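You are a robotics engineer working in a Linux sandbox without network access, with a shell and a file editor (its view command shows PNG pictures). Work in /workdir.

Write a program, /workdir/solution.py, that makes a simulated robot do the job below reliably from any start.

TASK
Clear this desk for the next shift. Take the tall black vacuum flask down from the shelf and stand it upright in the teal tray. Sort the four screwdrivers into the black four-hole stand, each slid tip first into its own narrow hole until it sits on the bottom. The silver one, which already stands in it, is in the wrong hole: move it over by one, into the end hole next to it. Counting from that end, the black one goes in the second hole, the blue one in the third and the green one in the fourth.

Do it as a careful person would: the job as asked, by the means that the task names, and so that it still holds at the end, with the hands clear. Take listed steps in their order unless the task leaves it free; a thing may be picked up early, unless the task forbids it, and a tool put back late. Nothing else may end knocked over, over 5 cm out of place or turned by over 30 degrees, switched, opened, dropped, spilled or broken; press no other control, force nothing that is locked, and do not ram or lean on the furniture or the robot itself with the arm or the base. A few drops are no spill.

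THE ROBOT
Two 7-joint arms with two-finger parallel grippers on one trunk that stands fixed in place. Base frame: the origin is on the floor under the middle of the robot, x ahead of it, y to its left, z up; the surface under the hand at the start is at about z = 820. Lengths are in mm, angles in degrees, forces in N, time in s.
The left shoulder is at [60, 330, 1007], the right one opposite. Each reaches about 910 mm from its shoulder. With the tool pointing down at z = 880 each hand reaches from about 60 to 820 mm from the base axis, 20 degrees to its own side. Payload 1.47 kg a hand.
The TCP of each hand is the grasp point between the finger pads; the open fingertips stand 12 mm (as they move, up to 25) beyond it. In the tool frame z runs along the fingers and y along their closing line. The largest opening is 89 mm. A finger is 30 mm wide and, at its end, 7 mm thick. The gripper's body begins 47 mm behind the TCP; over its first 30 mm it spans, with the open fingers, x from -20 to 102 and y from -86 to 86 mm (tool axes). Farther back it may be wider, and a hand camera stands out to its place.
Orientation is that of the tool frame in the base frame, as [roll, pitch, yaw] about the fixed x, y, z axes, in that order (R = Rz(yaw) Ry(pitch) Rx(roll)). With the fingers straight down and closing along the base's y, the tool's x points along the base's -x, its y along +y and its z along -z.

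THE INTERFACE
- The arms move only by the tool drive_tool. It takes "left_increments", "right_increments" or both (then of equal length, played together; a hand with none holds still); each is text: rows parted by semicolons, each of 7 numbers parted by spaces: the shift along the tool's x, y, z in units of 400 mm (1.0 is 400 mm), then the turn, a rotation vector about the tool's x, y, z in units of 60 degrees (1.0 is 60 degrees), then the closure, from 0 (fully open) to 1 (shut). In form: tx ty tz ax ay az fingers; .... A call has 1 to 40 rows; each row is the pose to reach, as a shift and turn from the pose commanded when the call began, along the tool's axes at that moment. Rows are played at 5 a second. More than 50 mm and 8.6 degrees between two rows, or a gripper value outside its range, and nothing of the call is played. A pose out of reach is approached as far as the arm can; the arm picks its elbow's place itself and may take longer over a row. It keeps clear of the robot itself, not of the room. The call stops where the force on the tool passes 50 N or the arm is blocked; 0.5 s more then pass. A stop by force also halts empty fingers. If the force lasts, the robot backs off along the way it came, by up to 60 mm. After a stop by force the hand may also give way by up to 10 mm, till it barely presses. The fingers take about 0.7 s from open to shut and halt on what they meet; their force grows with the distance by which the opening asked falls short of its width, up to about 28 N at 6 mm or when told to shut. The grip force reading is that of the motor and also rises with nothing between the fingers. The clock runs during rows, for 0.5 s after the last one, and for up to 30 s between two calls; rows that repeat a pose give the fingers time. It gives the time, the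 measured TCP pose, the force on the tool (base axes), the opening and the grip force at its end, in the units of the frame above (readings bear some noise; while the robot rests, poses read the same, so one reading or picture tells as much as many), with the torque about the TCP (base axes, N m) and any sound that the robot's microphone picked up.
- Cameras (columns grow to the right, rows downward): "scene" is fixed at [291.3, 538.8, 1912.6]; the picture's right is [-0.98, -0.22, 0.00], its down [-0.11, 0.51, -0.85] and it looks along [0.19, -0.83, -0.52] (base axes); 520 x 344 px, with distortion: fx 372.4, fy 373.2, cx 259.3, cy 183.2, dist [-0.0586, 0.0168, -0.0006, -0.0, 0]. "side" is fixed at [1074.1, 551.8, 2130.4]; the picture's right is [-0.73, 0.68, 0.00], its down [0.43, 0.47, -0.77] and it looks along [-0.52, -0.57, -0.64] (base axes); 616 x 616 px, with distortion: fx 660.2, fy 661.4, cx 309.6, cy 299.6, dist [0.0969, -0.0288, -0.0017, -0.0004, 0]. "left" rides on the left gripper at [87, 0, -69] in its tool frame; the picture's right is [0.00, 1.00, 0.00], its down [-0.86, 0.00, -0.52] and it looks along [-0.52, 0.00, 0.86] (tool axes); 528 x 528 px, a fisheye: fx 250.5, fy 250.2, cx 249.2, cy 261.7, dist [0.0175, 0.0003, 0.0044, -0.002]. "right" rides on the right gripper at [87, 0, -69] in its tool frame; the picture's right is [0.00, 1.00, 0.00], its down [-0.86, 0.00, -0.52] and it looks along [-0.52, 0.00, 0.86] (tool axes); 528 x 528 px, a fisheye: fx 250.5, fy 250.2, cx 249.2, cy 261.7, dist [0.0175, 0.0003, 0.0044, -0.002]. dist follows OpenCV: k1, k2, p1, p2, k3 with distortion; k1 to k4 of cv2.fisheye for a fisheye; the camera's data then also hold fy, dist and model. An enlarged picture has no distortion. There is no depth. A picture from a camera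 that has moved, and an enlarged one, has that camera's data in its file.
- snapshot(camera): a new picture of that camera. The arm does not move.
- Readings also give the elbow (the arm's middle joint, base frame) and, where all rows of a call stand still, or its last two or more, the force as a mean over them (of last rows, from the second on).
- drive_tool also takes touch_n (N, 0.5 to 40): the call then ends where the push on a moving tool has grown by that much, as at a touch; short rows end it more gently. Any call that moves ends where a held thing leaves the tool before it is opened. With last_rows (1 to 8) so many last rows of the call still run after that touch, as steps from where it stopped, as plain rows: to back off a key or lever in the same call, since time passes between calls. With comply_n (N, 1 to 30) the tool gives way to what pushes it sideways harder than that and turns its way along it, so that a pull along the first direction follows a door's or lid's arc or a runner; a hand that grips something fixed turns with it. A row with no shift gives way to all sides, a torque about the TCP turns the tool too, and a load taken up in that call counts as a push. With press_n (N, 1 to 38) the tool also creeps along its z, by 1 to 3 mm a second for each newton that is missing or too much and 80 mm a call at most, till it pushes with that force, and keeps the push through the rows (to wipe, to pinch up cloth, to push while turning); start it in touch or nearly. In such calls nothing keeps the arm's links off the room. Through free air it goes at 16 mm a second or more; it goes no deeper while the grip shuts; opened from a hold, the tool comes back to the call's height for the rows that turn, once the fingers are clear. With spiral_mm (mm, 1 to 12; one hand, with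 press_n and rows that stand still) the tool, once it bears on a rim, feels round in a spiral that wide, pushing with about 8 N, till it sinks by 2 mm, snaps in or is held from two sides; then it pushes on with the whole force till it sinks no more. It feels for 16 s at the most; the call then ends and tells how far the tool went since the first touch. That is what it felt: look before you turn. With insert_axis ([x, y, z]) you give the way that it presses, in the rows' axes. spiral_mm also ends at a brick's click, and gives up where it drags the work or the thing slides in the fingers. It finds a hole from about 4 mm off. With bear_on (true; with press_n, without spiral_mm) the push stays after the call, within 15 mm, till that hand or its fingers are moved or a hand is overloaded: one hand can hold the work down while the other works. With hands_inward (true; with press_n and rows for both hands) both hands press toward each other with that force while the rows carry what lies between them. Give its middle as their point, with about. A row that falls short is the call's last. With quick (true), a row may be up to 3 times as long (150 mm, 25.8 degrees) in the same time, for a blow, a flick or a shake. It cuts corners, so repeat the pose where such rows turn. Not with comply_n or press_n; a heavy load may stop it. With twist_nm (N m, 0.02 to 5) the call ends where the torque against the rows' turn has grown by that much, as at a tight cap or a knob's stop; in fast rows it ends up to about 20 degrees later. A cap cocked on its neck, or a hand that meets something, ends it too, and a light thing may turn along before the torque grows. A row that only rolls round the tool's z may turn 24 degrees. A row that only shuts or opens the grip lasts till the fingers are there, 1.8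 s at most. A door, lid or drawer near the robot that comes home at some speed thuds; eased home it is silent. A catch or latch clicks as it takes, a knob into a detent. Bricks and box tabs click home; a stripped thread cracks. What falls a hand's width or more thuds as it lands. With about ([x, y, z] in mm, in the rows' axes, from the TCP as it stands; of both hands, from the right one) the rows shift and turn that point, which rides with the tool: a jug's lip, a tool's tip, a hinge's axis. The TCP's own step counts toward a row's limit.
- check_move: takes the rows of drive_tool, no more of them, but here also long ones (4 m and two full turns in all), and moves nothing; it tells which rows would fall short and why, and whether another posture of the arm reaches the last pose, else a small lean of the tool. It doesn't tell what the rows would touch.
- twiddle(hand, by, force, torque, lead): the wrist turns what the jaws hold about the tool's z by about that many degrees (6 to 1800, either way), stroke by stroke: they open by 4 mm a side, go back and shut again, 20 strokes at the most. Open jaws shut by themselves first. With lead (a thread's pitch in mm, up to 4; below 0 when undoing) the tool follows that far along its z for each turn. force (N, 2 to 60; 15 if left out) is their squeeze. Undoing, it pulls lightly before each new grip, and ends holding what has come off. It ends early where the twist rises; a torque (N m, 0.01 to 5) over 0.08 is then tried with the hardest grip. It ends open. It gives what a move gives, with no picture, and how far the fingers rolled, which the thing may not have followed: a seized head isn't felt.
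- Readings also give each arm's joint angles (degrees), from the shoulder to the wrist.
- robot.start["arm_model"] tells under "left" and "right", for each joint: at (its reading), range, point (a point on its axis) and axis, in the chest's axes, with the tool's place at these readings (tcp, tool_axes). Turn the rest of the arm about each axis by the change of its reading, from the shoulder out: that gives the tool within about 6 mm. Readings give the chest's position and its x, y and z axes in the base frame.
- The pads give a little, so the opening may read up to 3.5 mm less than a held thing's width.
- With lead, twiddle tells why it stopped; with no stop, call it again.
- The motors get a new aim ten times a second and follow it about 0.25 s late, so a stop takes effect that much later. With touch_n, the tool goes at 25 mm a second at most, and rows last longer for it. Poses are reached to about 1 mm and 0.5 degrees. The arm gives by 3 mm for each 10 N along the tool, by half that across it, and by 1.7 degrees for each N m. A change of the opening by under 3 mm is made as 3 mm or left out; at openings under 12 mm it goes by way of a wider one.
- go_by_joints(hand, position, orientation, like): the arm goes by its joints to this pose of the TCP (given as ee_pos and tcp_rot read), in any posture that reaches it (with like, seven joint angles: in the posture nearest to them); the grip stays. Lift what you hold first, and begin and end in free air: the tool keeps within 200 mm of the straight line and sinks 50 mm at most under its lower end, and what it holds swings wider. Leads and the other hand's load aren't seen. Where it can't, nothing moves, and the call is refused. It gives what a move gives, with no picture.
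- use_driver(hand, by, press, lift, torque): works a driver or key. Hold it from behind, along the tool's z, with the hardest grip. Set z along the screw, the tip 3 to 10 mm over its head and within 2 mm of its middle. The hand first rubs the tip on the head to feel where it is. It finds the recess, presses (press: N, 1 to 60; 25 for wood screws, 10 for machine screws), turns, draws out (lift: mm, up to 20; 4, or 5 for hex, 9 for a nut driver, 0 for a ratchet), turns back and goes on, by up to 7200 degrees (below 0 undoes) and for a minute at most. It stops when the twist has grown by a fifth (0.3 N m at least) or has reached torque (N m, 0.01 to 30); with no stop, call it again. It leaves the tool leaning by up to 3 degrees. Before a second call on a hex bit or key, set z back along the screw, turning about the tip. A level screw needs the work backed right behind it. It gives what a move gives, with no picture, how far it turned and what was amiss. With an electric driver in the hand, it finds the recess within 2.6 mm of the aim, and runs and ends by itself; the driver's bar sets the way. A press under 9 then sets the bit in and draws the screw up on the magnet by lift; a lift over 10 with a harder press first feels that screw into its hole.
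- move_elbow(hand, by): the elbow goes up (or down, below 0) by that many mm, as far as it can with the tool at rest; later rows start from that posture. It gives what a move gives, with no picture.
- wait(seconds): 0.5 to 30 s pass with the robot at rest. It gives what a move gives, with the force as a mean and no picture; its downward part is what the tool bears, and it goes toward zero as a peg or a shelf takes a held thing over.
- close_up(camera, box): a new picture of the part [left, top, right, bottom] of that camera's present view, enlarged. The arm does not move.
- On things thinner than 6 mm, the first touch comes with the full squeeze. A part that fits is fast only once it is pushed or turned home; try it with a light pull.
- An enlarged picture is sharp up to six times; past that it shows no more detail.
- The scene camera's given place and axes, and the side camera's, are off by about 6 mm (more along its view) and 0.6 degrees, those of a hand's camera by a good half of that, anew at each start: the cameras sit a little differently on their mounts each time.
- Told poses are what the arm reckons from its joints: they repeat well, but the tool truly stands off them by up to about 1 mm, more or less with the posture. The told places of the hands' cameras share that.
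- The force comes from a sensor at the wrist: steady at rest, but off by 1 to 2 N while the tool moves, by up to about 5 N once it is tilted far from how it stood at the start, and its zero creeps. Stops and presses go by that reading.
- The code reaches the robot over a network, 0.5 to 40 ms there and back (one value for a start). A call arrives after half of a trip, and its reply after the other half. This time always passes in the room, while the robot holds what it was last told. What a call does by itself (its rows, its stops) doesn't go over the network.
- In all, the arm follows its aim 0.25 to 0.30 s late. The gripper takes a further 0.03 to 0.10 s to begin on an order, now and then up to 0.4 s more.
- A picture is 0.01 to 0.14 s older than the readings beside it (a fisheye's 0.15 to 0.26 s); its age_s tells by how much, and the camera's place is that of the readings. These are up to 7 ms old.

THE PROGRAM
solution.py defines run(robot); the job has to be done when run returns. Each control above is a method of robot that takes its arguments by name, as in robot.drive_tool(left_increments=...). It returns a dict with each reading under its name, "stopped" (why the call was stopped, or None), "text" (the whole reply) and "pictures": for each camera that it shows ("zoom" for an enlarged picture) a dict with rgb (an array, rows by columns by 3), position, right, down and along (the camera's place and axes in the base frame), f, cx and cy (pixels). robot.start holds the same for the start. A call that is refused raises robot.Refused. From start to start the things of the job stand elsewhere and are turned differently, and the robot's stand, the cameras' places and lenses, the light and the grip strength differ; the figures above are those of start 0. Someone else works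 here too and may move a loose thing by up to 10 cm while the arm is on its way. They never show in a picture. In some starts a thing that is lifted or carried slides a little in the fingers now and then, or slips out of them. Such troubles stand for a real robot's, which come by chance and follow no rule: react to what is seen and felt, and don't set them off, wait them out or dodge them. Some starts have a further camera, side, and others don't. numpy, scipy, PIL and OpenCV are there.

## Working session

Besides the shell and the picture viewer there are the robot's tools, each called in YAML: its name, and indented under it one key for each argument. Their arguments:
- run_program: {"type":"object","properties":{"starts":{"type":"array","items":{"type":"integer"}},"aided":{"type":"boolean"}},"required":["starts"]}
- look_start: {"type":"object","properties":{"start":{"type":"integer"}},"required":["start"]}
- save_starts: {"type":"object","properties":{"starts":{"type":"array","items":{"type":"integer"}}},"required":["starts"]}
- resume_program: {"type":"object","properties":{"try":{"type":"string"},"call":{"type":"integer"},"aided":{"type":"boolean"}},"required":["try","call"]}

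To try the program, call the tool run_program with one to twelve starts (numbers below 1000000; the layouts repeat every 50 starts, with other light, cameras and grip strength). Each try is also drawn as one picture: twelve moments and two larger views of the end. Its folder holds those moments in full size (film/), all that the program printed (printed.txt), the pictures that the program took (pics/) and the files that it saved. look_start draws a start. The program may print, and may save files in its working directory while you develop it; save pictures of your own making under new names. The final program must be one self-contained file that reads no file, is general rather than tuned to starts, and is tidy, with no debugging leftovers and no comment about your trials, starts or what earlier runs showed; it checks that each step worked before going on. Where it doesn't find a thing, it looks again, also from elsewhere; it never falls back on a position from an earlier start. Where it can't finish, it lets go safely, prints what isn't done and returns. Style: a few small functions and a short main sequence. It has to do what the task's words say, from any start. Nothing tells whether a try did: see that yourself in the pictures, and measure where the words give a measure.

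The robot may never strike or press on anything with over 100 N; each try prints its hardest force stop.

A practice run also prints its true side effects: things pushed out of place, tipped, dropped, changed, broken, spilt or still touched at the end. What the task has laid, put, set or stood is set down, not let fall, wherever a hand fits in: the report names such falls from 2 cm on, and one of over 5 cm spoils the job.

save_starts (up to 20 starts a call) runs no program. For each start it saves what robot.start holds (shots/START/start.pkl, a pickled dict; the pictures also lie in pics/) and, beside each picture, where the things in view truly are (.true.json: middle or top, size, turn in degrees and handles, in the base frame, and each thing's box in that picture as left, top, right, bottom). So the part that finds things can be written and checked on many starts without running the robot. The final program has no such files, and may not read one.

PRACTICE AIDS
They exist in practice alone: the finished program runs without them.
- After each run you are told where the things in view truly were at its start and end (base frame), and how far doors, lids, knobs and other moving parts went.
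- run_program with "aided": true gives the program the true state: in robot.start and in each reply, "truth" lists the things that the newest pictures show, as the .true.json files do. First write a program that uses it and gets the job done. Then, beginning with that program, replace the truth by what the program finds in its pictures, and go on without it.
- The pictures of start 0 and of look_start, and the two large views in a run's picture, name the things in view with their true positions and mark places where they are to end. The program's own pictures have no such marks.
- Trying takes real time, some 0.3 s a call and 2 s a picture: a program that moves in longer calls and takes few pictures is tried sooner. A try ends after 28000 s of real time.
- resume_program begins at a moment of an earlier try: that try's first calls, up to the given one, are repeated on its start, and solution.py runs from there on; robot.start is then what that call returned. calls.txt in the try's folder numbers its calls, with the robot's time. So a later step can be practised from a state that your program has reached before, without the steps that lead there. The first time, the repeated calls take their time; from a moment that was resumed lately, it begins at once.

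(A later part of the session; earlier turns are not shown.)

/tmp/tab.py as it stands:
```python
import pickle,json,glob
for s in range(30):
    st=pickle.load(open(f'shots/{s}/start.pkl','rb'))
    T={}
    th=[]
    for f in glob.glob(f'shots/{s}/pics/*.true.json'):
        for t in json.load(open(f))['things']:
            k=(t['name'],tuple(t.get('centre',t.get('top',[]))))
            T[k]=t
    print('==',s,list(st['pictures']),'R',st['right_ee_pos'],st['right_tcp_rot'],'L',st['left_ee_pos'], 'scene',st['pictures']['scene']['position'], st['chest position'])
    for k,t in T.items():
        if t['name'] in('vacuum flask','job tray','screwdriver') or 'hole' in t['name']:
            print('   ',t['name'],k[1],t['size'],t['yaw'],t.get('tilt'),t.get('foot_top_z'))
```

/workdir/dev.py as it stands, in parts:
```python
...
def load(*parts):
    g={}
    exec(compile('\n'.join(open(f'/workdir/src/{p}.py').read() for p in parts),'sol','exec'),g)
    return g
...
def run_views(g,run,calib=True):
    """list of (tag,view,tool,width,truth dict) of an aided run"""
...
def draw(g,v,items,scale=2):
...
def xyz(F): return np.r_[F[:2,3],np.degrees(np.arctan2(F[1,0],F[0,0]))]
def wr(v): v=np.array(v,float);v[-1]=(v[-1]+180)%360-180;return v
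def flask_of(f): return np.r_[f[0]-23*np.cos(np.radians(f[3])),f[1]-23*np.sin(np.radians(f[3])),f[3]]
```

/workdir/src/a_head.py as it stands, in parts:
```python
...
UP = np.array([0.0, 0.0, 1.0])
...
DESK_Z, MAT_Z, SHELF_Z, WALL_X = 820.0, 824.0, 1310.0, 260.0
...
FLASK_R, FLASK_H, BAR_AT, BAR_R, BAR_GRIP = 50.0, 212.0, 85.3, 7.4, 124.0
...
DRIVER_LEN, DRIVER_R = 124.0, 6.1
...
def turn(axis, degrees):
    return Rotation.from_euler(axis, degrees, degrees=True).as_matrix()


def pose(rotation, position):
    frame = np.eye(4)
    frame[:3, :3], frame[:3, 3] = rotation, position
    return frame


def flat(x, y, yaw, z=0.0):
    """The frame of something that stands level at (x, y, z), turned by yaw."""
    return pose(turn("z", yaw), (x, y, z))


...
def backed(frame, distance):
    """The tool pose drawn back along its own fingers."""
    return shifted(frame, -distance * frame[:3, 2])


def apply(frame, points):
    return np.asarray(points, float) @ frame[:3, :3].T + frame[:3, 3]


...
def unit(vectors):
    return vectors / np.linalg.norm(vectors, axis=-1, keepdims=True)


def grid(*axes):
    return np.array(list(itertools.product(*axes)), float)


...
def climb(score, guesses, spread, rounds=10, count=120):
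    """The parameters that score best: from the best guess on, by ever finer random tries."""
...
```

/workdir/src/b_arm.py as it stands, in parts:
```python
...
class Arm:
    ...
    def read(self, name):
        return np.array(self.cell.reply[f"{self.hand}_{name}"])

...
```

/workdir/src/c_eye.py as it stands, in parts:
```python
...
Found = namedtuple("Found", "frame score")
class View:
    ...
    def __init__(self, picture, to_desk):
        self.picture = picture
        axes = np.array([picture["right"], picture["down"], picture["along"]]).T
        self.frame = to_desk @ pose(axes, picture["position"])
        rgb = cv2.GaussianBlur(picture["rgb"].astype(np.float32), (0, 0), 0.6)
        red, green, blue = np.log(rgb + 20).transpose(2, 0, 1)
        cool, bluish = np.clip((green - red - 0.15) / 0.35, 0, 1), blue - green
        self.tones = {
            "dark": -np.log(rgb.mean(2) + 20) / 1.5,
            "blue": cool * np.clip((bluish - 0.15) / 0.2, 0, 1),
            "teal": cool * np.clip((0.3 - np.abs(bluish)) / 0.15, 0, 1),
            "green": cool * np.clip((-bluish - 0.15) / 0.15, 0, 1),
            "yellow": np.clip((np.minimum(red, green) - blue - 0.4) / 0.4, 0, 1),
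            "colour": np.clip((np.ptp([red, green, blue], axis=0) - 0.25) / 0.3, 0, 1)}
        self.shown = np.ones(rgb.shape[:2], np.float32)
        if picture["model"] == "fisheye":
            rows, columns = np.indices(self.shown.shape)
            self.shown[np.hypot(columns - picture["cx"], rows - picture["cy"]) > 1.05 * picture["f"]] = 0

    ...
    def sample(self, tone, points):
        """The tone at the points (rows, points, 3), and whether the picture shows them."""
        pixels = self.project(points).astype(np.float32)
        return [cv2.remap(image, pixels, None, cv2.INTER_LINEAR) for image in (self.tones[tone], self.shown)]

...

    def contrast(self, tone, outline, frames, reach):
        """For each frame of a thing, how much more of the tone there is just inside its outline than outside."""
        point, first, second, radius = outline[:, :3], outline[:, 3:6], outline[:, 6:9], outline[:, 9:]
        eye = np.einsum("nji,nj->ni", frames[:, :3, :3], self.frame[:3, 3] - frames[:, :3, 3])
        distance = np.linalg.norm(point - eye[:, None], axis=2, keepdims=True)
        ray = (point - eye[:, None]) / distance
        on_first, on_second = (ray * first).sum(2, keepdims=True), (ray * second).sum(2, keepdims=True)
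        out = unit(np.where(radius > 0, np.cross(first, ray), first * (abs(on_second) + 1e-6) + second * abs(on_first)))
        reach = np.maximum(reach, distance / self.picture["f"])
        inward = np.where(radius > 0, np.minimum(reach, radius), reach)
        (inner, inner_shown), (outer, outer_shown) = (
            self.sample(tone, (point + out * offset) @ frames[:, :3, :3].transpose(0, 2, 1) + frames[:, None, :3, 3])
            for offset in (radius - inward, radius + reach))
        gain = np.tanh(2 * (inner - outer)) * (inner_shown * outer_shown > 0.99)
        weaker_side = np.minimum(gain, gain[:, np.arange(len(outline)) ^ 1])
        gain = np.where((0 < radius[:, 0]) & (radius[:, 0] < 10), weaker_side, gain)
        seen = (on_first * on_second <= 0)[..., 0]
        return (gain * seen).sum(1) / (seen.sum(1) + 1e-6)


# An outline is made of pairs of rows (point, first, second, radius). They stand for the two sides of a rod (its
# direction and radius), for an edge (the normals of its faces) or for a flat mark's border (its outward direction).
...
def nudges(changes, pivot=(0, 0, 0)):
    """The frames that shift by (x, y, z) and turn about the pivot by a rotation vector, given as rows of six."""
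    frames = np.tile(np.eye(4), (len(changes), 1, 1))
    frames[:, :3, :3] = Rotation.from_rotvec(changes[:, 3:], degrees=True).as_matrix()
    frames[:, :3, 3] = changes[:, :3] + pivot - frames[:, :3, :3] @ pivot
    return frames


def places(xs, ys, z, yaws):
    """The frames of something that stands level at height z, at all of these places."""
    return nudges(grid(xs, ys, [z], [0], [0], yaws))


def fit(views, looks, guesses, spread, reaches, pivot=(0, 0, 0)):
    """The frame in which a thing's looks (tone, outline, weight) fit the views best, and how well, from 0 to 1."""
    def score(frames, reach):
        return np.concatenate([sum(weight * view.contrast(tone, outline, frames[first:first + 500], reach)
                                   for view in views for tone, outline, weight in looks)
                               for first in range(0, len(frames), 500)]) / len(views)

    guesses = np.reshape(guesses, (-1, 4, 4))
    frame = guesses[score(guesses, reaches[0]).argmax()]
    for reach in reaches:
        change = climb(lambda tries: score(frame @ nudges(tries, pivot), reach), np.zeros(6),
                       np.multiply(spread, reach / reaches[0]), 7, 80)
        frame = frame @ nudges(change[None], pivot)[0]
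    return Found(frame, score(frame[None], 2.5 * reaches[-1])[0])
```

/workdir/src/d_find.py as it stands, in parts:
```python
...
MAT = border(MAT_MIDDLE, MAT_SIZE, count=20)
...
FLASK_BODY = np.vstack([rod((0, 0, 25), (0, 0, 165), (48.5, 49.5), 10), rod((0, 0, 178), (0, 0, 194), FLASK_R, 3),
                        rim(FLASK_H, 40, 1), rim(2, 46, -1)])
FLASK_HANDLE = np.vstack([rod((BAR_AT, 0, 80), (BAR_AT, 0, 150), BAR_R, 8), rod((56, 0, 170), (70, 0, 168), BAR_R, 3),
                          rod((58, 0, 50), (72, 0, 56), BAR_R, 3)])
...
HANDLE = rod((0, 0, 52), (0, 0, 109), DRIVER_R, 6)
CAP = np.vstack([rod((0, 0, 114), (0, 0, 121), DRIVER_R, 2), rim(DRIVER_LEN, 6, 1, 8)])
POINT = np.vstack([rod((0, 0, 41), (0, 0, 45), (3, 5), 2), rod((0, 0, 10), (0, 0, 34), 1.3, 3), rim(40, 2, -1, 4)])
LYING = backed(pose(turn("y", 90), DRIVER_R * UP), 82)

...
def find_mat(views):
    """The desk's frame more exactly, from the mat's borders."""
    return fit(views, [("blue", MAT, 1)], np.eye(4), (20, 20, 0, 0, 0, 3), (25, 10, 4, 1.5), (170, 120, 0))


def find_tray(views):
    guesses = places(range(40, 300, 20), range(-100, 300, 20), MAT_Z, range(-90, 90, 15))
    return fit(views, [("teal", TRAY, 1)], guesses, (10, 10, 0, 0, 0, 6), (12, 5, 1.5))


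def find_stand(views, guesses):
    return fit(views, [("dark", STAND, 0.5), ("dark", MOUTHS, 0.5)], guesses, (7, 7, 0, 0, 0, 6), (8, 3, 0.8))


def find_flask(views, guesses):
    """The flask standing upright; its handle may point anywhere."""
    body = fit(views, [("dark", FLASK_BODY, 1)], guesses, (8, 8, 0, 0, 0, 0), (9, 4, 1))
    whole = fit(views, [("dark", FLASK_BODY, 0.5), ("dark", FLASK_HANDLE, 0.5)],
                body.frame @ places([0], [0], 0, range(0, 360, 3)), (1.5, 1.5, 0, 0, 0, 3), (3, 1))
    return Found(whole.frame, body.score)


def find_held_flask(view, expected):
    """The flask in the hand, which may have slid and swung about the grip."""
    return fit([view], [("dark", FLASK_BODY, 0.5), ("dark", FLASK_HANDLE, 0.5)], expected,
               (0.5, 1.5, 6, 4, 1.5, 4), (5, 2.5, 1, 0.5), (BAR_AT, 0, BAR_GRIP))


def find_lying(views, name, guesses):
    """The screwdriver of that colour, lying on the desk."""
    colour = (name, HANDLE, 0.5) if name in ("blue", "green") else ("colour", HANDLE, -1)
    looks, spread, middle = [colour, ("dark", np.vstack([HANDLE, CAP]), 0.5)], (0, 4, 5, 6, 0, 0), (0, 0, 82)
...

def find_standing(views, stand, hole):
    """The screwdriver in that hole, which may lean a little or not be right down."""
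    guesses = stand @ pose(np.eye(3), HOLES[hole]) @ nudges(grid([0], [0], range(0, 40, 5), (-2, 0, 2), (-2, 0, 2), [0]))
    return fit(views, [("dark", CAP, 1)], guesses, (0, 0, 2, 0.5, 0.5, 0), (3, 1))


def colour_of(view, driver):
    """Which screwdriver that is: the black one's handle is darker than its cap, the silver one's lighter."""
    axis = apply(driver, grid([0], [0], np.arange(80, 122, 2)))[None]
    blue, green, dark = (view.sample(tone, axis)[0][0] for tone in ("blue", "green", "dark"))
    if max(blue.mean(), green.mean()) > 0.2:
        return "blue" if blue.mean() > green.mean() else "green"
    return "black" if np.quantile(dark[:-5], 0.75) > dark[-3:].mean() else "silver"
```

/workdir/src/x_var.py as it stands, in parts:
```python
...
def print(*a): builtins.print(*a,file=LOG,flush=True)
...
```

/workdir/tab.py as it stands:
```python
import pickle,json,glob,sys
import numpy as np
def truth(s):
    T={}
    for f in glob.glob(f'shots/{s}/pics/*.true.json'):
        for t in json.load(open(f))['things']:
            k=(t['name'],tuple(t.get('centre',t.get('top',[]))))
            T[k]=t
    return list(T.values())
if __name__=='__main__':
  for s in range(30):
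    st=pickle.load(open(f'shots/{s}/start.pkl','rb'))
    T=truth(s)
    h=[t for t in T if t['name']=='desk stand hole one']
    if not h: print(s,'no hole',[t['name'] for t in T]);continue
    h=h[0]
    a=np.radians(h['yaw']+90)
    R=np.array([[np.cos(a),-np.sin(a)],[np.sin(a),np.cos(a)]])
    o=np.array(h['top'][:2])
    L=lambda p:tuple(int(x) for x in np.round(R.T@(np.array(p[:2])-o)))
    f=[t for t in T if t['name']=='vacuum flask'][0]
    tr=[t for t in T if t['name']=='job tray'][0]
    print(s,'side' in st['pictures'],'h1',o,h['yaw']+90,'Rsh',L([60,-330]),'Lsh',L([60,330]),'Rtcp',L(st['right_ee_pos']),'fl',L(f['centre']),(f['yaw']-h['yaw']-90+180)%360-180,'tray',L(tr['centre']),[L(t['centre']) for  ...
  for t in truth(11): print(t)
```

```bash
cd /workdir && python - <<'E'
from dev import *
g=load('a_head','c_eye','d_find');globals().update(g)
ims=[]
for run in ('012_start1','012_start5','012_start6'):
    V,best=run_views(g,run);T={v[0]:v for v in V};row=[]
    for v in (V[1],T['pregrasp']):
        F=flat(*flask_of(v[4]['vacuum flask'][0]),SHELF_Z)
        print(run,v[0],[[v[1].contrast('dark',o,F[None],r)[0].round(2) for r in (9,4,2.5,1)] for o in (FLASK_BODY,FLASK_HANDLE)])
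        d=v[1].tones['dark'];d=(np.clip((-d*1.5-np.log(25))/np.log(220/25),0,1)*255).astype(np.uint8)
        v[1].picture['rgb']=np.dstack([(255*(d/255.)**(1/.7)).astype(np.uint8)]*3)
        row.append(draw(g,v[1],[(FLASK_BODY,F),(FLASK_HANDLE,F)],2)[120:740,100:700])
    ims.append(np.vstack(row))
cv2.imwrite('v/m.png',np.hstack(ims))
E
```

```text
012_start1 flaskview [[np.float64(0.57), np.float64(0.51), np.float64(0.44), np.float64(0.26)], [np.float64(-0.03), np.float64(0.12), np.float64(0.16), np.float64(0.13)]]
012_start1 pregrasp [[np.float64(0.26), np.float64(0.23), np.float64(0.23), np.float64(0.15)], [np.float64(0.24), np.float64(0.47), np.float64(0.49), np.float64(0.27)]]
012_start5 flaskview [[np.float64(0.48), np.float64(0.45), np.float64(0.39), np.float64(0.26)], [np.float64(0.04), np.float64(0.29), np.float64(0.25), np.float64(0.12)]]
012_start5 pregrasp [[np.float64(0.19), np.float64(0.18), np.float64(0.16), np.float64(0.08)], [np.float64(-0.21), np.float64(0.22), np.float64(0.28), np.float64(0.14)]]
012_start6 flaskview [[np.float64(0.62), np.float64(0.57), np.float64(0.54), np.float64(0.43)], [np.float64(-0.12), np.float64(-0.08), np.float64(0.01), np.float64(0.05)]]
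012_start6 pregrasp [[np.float64(0.37), np.float64(0.29), np.float64(0.23), np.float64(0.13)], [np.float64(0.28), np.float64(0.45), np.float64(0.37), np.float64(0.13)]]
```

View /workdir/v/m.png

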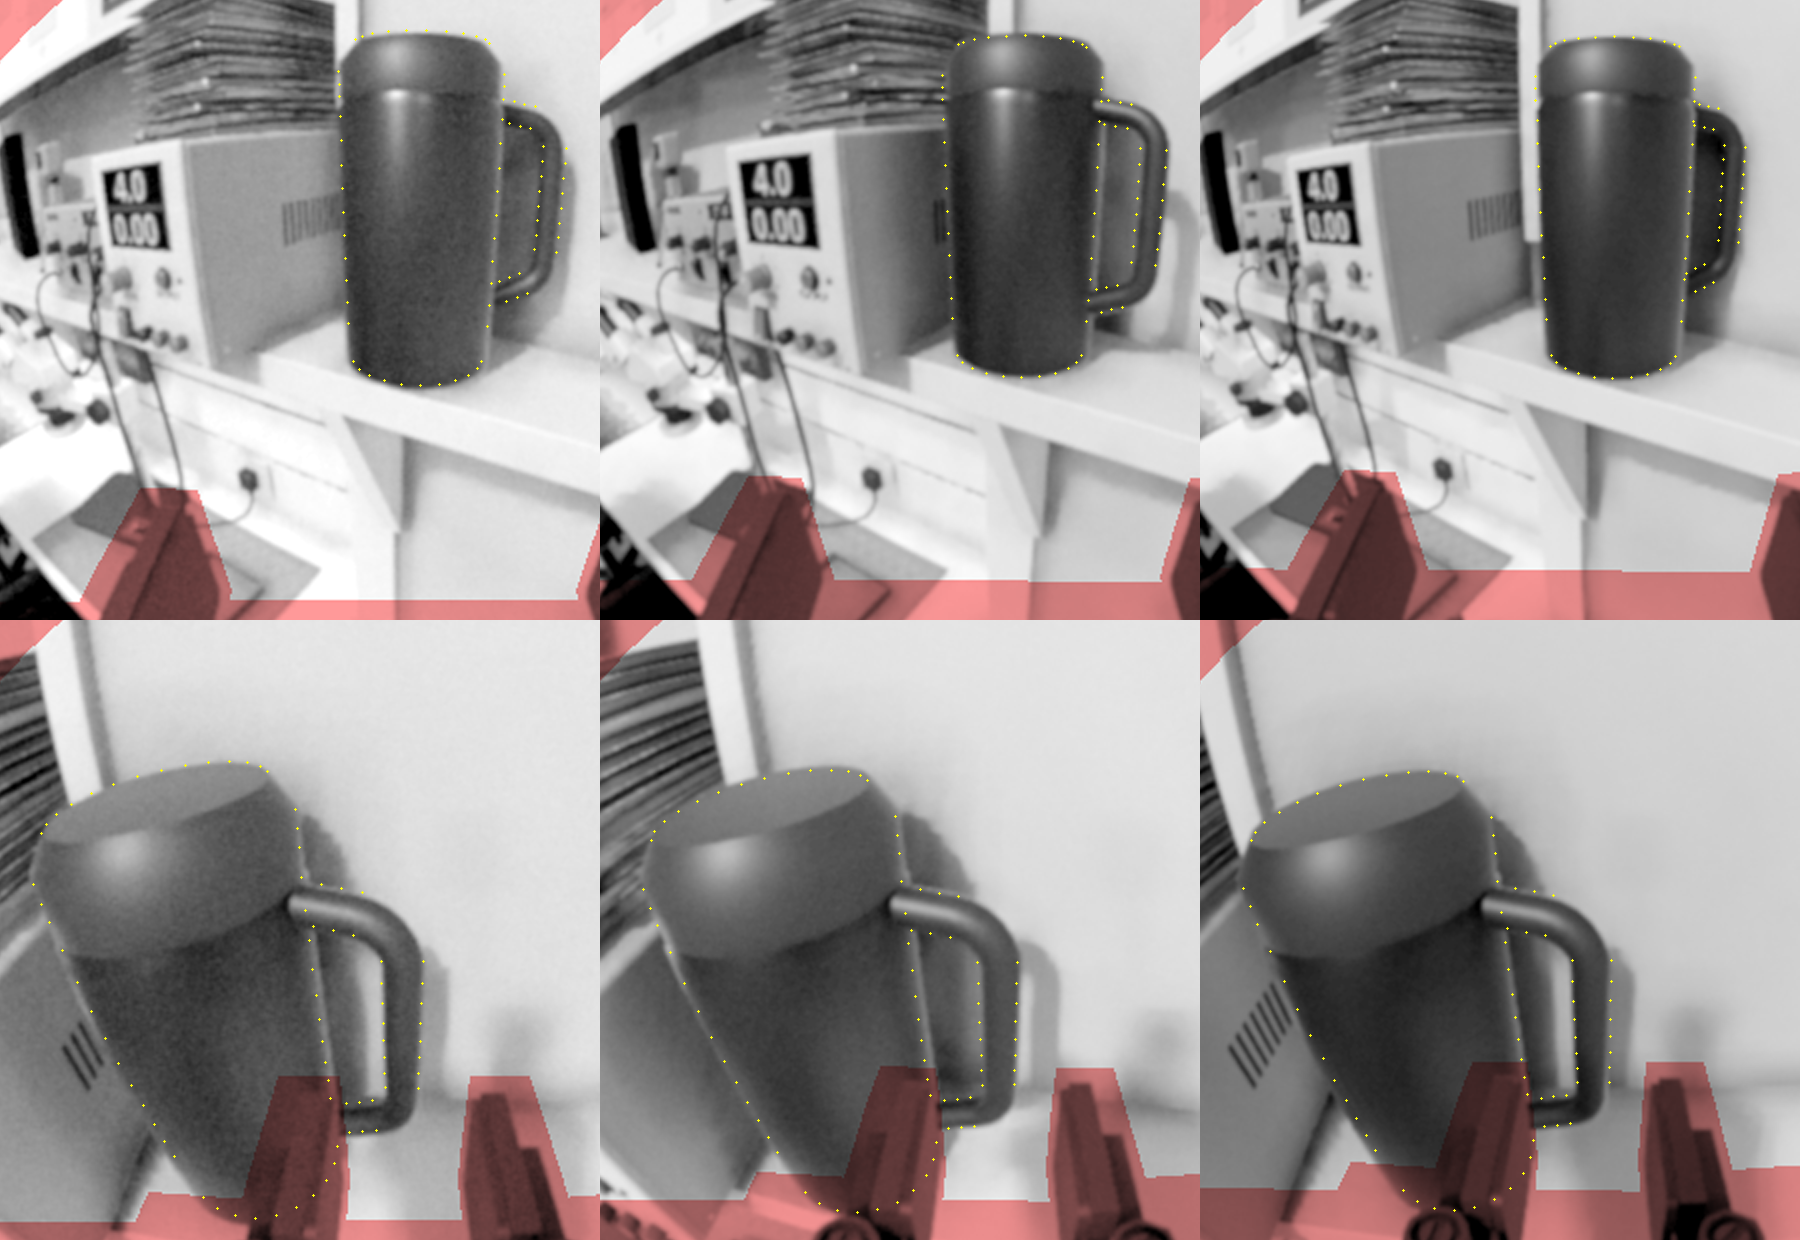

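```bash
cd /workdir && python - <<'E'
s=open('src/c_eye.py').read()
a=s.index('    def contrast(');b=s.index('# An outline is made')
s=s[:a]+'''    def contrast(self, tone, outline, frames, reach, core=0.0):
        """For each frame of a thing, how much more of the tone there is just inside its outline than outside.

        What is seen against the thing's core, a cylinder about its z axis, does not count.
        """
        point, first, second, radius = outline[:, :3], outline[:, 3:6], outline[:, 6:9], outline[:, 9:]
        eye = np.einsum("nji,nj->ni", frames[:, :3, :3], self.frame[:3, 3] - frames[:, :3, 3])
        distance = np.linalg.norm(point - eye[:, None], axis=2, keepdims=True)
        ray = (point - eye[:, None]) / distance
        on_first, on_second = (ray * first).sum(2, keepdims=True), (ray * second).sum(2, keepdims=True)
        out = unit(np.where(radius > 0, np.cross(first, ray), first * (abs(on_second) + 1e-6) + second * abs(on_first)))
        reach = np.maximum(reach, distance / self.picture["f"])
        inside = point + out * np.where(radius > 0, np.maximum(radius - reach, 0), -reach)
        (inner, inner_shown), (outer, outer_shown) = (
            self.sample(tone, points @ frames[:, :3, :3].transpose(0, 2, 1) + frames[:, None, :3, 3])
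            for points in (inside, point + out * (radius + reach)))
        beside_core = np.abs(np.cross(ray, inside)[..., 2]) >= core * np.hypot(ray[..., 0], ray[..., 1])
        gain = np.tanh(4 * (inner - outer)) * (inner_shown * outer_shown > 0.99) * beside_core
        weaker_side = np.minimum(gain, gain[:, np.arange(len(outline)) ^ 1])
        gain = np.where((0 < radius[:, 0]) & (radius[:, 0] <= DRIVER_R), weaker_side, gain)
        facing = (on_first * on_second <= 0)[..., 0]
        return (gain * facing).sum(1) / (facing.sum(1) + 1e-6)


'''+s[b:]
a=s.index('def fit(')
s=s[:a]+'''def match(views, looks, frames, reach):
    """How well a thing's looks (weight, tone, outline[, core]) fit the views in each of the frames, up to 1."""
    return np.concatenate([sum(weight * view.contrast(tone, outline, frames[first:first + 500], reach, *core)
                               for view in views for weight, tone, outline, *core in looks)
                           for first in range(0, len(frames), 500)]) / len(views)


def fit(views, looks, guesses, spread, reaches, pivot=(0, 0, 0)):
    """The frame in which the looks fit best: the best of the guesses, refined at ever shorter reaches."""
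    guesses = np.reshape(guesses, (-1, 4, 4))
    frame = guesses[match(views, looks, guesses, reaches[0]).argmax()]
    for reach in reaches:
        change = climb(lambda tries: match(views, looks, frame @ nudges(tries, pivot), reach),
                       np.zeros(6), np.multiply(spread, reach / reaches[0]), 7, 80)
        frame = frame @ nudges(change[None], pivot)[0]
    return Found(frame, match(views, looks, frame[None], 2.5 * reaches[-1])[0])
'''
s=s.replace('''        self.tones = {
            "dark": -np.log(rgb.mean(2) + 20) / 1.5,''','''        dark = -np.log(rgb.mean(2) + 20) / 1.5
        self.tones = {
            "dark": dark,
            "black": dark - np.clip((np.ptp([red, green, blue], axis=0) - 0.25) / 0.3, 0, 1),''').replace(''',
            "colour": np.clip((np.ptp([red, green, blue], axis=0) - 0.25) / 0.3, 0, 1)}''','}')
open('src/c_eye.py','w').write(s)
import re
s=open('src/d_find.py').read()
s=re.sub(r'\(("\w+"), (\w+|MAT\[::2\]), ([\d.]+)\)',r'(\3, \1, \2)',s)
a=s.index('def find_flask');b=s.index('def find_standing')
s=s[:a]+'''def find_flask(views, guesses):
    """The flask standing upright at one of the guessed places; its handle may point anywhere."""
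    looks = [(0.5, "dark", FLASK_BODY), (0.5, "dark", FLASK_HANDLE, FLASK_R + 3)]
    likely = guesses[np.argsort(-match(views, looks[:1], guesses, 3))[:25]]
    return fit(views, looks, likely[:, None] @ places([0], [0], 0, range(0, 360, 3)), (2, 2, 0, 0, 0, 3), (3, 1.5, 0.8))


def find_lying(views, name, guesses):
    """The screwdriver of that colour, lying on the desk."""
    looks = [(0.5, name.replace("silver", "black"), HANDLE), (0.5, "dark", np.vstack([HANDLE, CAP]))]
    rough = fit(views, looks, guesses @ LYING, (0, 4, 5, 6, 0, 0), (5, 2), MIDDLE).frame
    ends = [fit(views, looks + [(0.2, "dark", POINT)], rough @ flip, (0, 1, 4, 2, 0, 0), (2, 0.7), MIDDLE)
            for flip in nudges(grid([0], [0], [0], [0, 180], [0], [0]), MIDDLE)]
    return max(ends, key=lambda found: found.score)


'''+s[b:]
s=s.replace('LYING = backed(pose(turn("y", 90), DRIVER_R * UP), 82)','MIDDLE = 82 * UP\nLYING = backed(pose(turn("y", 90), DRIVER_R * UP), MIDDLE[2])')
open('src/d_find.py','w').write(s)
E
cat > t4.py <<'E'
from dev import *
g=load('a_head','c_eye','d_find');globals().update(g)
def bar(p): return p[:2]+85*np.array([np.cos(np.radians(p[2])),np.sin(np.radians(p[2]))])
for run in ('012_start0','012_start1','012_start2','012_start3','012_start5','012_start6'):
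    V,best=run_views(g,run);print(run,best)
    ft=flask_of(V[1][4]['vacuum flask'][0]);T={v[0]:v for v in V};G=places(range(140,225,4),range(-620,-130,4),SHELF_Z,[0])
    F,sc=find_flask([V[i][1] for i in (1,2)],G);print(' flask',wr(xyz(F)-ft),round(sc,2),end='')
    if 'at' not in T: print();continue
    for tag in ('pregrasp','at'):
        v=T[tag];ft=flask_of(v[4]['vacuum flask'][0])
        F,sc=find_flask([v[1]],G);print(' |',tag,wr(xyz(F)-ft),bar(xyz(F))-bar(ft),round(sc,2),end='')
    print(' none',find_flask([T['carry3'][1]],G)[1].round(2))
    v=V[0][1];F,sc=find_mat([v]);print(' mat',xyz(F),round(sc,2),end='')
    F,sc=find_tray([v]);print(' tray',wr(xyz(F)-[130,105,0]),round(sc,2),end='')
    for tag in ('deskview','presilver'):
        F,sc=find_stand([T[tag][1]],places(range(20,240,12),range(-300,100,12),DESK_Z,range(-90,90,12)));print(' stand',xyz(F)-[110,-105,0],round(sc,2),end='')
    print()
    G=places(range(-40,240,8),range(-560,60,8),DESK_Z,range(0,180,12))
    for tag,name,y in (('deskview','black',-225),('deskview','green',-325),('preblack','black',-225),('preblack','green',-325),('preblue','blue',-275),('preblue','black',0),('pregreen','blue',0)):
        t=time.time();F,sc=find_lying([T[tag][1]],name,G);print('   ',tag,name,F[:2,3]-[100,y],apply(F,(0,0,103))[:2]-[-3,y],round(sc,2),colour_of(T[tag][1],F))
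E
python t4.py
```

```text
012_start0 (array([-1.6, -0.6, -2. ]), np.float64(0.9897053601598504))
 flask [0.1 1.9 1.3] 0.69 | pregrasp [-0.9  0.3  0.8] [-2.1  0. ] 0.79 | at [-0.6  0.6 -2. ] [2.4 1.1] 0.23 none 0.3
 mat [-1.  -1.6  0.3] 0.68 tray [-2.5  3.4  0.3] 0.98 stand [-0.5  0.5  0.2] 0.82 stand [-0.9 -0.9  0.5] 0.51
    deskview black [0.1 0.5] [ 0.1 -0.2] 1.08 black
    deskview green [ -0.  100.5] [-0.  99.8] 0.58 black
    preblack black [ 0.7 -0.4] [ 0.7 -0.9] 1.05 black
    preblack green [ 1.1 -1.4] [ 1.1 -1.8] 0.77 green
    preblue blue [ 0.2 -0.5] [ 0.2 -0.9] 1.07 blue
    preblue black [56.1 42.8] [56.1 41.1] 0.39 blue
    pregreen blue [   0.2 -326.7] [   0.2 -325.8] 0.58 green
012_start1 (array([-2.8, -1.2,  6.8]), np.float64(0.9901165405014398))
 flask [ 0.7  1.8 -2.5] 0.49 | pregrasp [-1.5 -0.3 -1.2] [-3.2 -0.1] 0.59 | at [2.  0.2 1.4] [ 4. -0.] 0.23 none 0.24
 mat [-3.6 -3.1  0.1] 0.68 tray [-3.   0.4 -0.1] 0.97 stand [-2.1 -0.9  0.3] 0.82 stand [ 31.3 108.1 -73.8] 0.27
    deskview black [-173.6  200.2] [-15.6 287.3] 1.04 silver
    deskview green [-174.2  300.2] [-15.8 387. ] 0.55 silver
    preblack black [ 2.  -1.1] [ 2.  -1.3] 1.06 black
    preblack green [ 1.8 -2.4] [ 1.8 -2. ] 0.75 green
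    preblue blue [ 2.4 -2. ] [ 2.4 -1.7] 1.05 blue
    preblue black [-110.7 -228.3] [ -61.6 -140.5] 0.53 silver
    pregreen blue [   2.4 -326.8] [   2.4 -326.5] 0.57 green
012_start2 (array([ 2.6,  2.5, -8.3]), np.float64(0.9688116034017601))
 flask [-2.4  0.7 -0.7] 0.87 | pregrasp [-2.9 -0.2 -1. ] [-1.4  0. ] 0.73 | at [ -2.1   0.1 -10.2] [13.   0.8] 0.26 none 0.3
 mat [-0.2  0.1 -0.3] 0.69 tray [0.5 4.1 0.1] 0.99 stand [ 0.3  0.2 -0.1] 0.84 stand [-0.7 -0.8  0. ] 0.5
    deskview black [0.8 0.1] [0.8 0.1] 1.09 black
    deskview green [  0.8 100.1] [  0.8 100.2] 0.59 black
    preblack black [ 1.2 -1.4] [ 1.2 -1.2] 1.1 black
    preblack green [ 0.5 -2.3] [ 0.5 -2.2] 0.75 green
    preblue blue [ 0.9 -1.5] [ 0.9 -1.2] 1.07 blue
    preblue black [54. 45.] [54.1 42.4] 0.41 blue
    pregreen blue [   1.3 -326.6] [   1.3 -326.3] 0.59 green
012_start3 (array([-3.2,  1.7,  1.3]), np.float64(0.9868413295236343))
 flask [-0.6  0.6 -0.7] 0.8
012_start5 (array([-0.2,  0.8, -0.4]), np.float64(0.9836569376828294))
 flask [-0.1 -2.2 -0.2] 0.74 | pregrasp [ 3.7  0.6 15.2] [26.   3.6] 0.42 | at [ 1.1 -0.3  8. ] [12.9  0.5] 0.17 none 0.25
 mat [ 2.8 -2.4 -0.2] 0.68 tray [2.1 0.7 0.6] 1.0 stand [ 1.3 -1.9 -0.2] 0.81 stand [  5.6 119.5  78.9] 0.21
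    deskview black [-168.2  201. ] [-11.  288.6] 0.99 silver
    deskview green [-167.9  301.1] [-10.8 388.7] 0.52 silver
    preblack black [ 0.9 -0.9] [ 0.9 -0.6] 1.07 black
    preblack green [ 1.7 -1.1] [ 1.7 -1.1] 0.73 green
    preblue blue [ 1.4 -1.1] [ 1.4 -0.5] 1.02 blue
    preblue black [ 31.2 -44.8] [ 38.8 -83.5] 0.36 black
    pregreen blue [   0.7 -326.2] [   0.7 -325.5] 0.54 green
012_start6 (array([ 0. ,  3.1, -2.7]), np.float64(0.9749517986900796))
 flask [-0.8  1.1 -1.7] 0.5 | pregrasp [-1.2  1.3 -0.5] [-2.   1.4] 0.63 | at [1.3 2.6 6.8] [11.4  1.4] 0.21 none 0.2
 mat [-0.9 -0.9 -0.3] 0.7 tray [-1.5  2.8 -0.2] 0.97 stand [-1.   0.2 -0.3] 0.82 stand [-48.6 115.  -91.6] 0.22
    deskview black [-1.4  0.4] [-1.4  0.7] 1.04 black
    deskview green [-172.5  301.6] [-14.5 388.7] 0.54 silver
    preblack black [ 1.  -0.1] [1.  0.3] 1.1 black
    preblack green [-0.  -0.8] [-0.  -0.1] 0.75 green
    preblue blue [1.5 0.1] [1.5 0.3] 1.04 blue
    preblue black [62.8 51.5] [62.9 46.3] 0.36 blue
    pregreen blue [   1.  -325.4] [   1.  -324.6] 0.59 green
```

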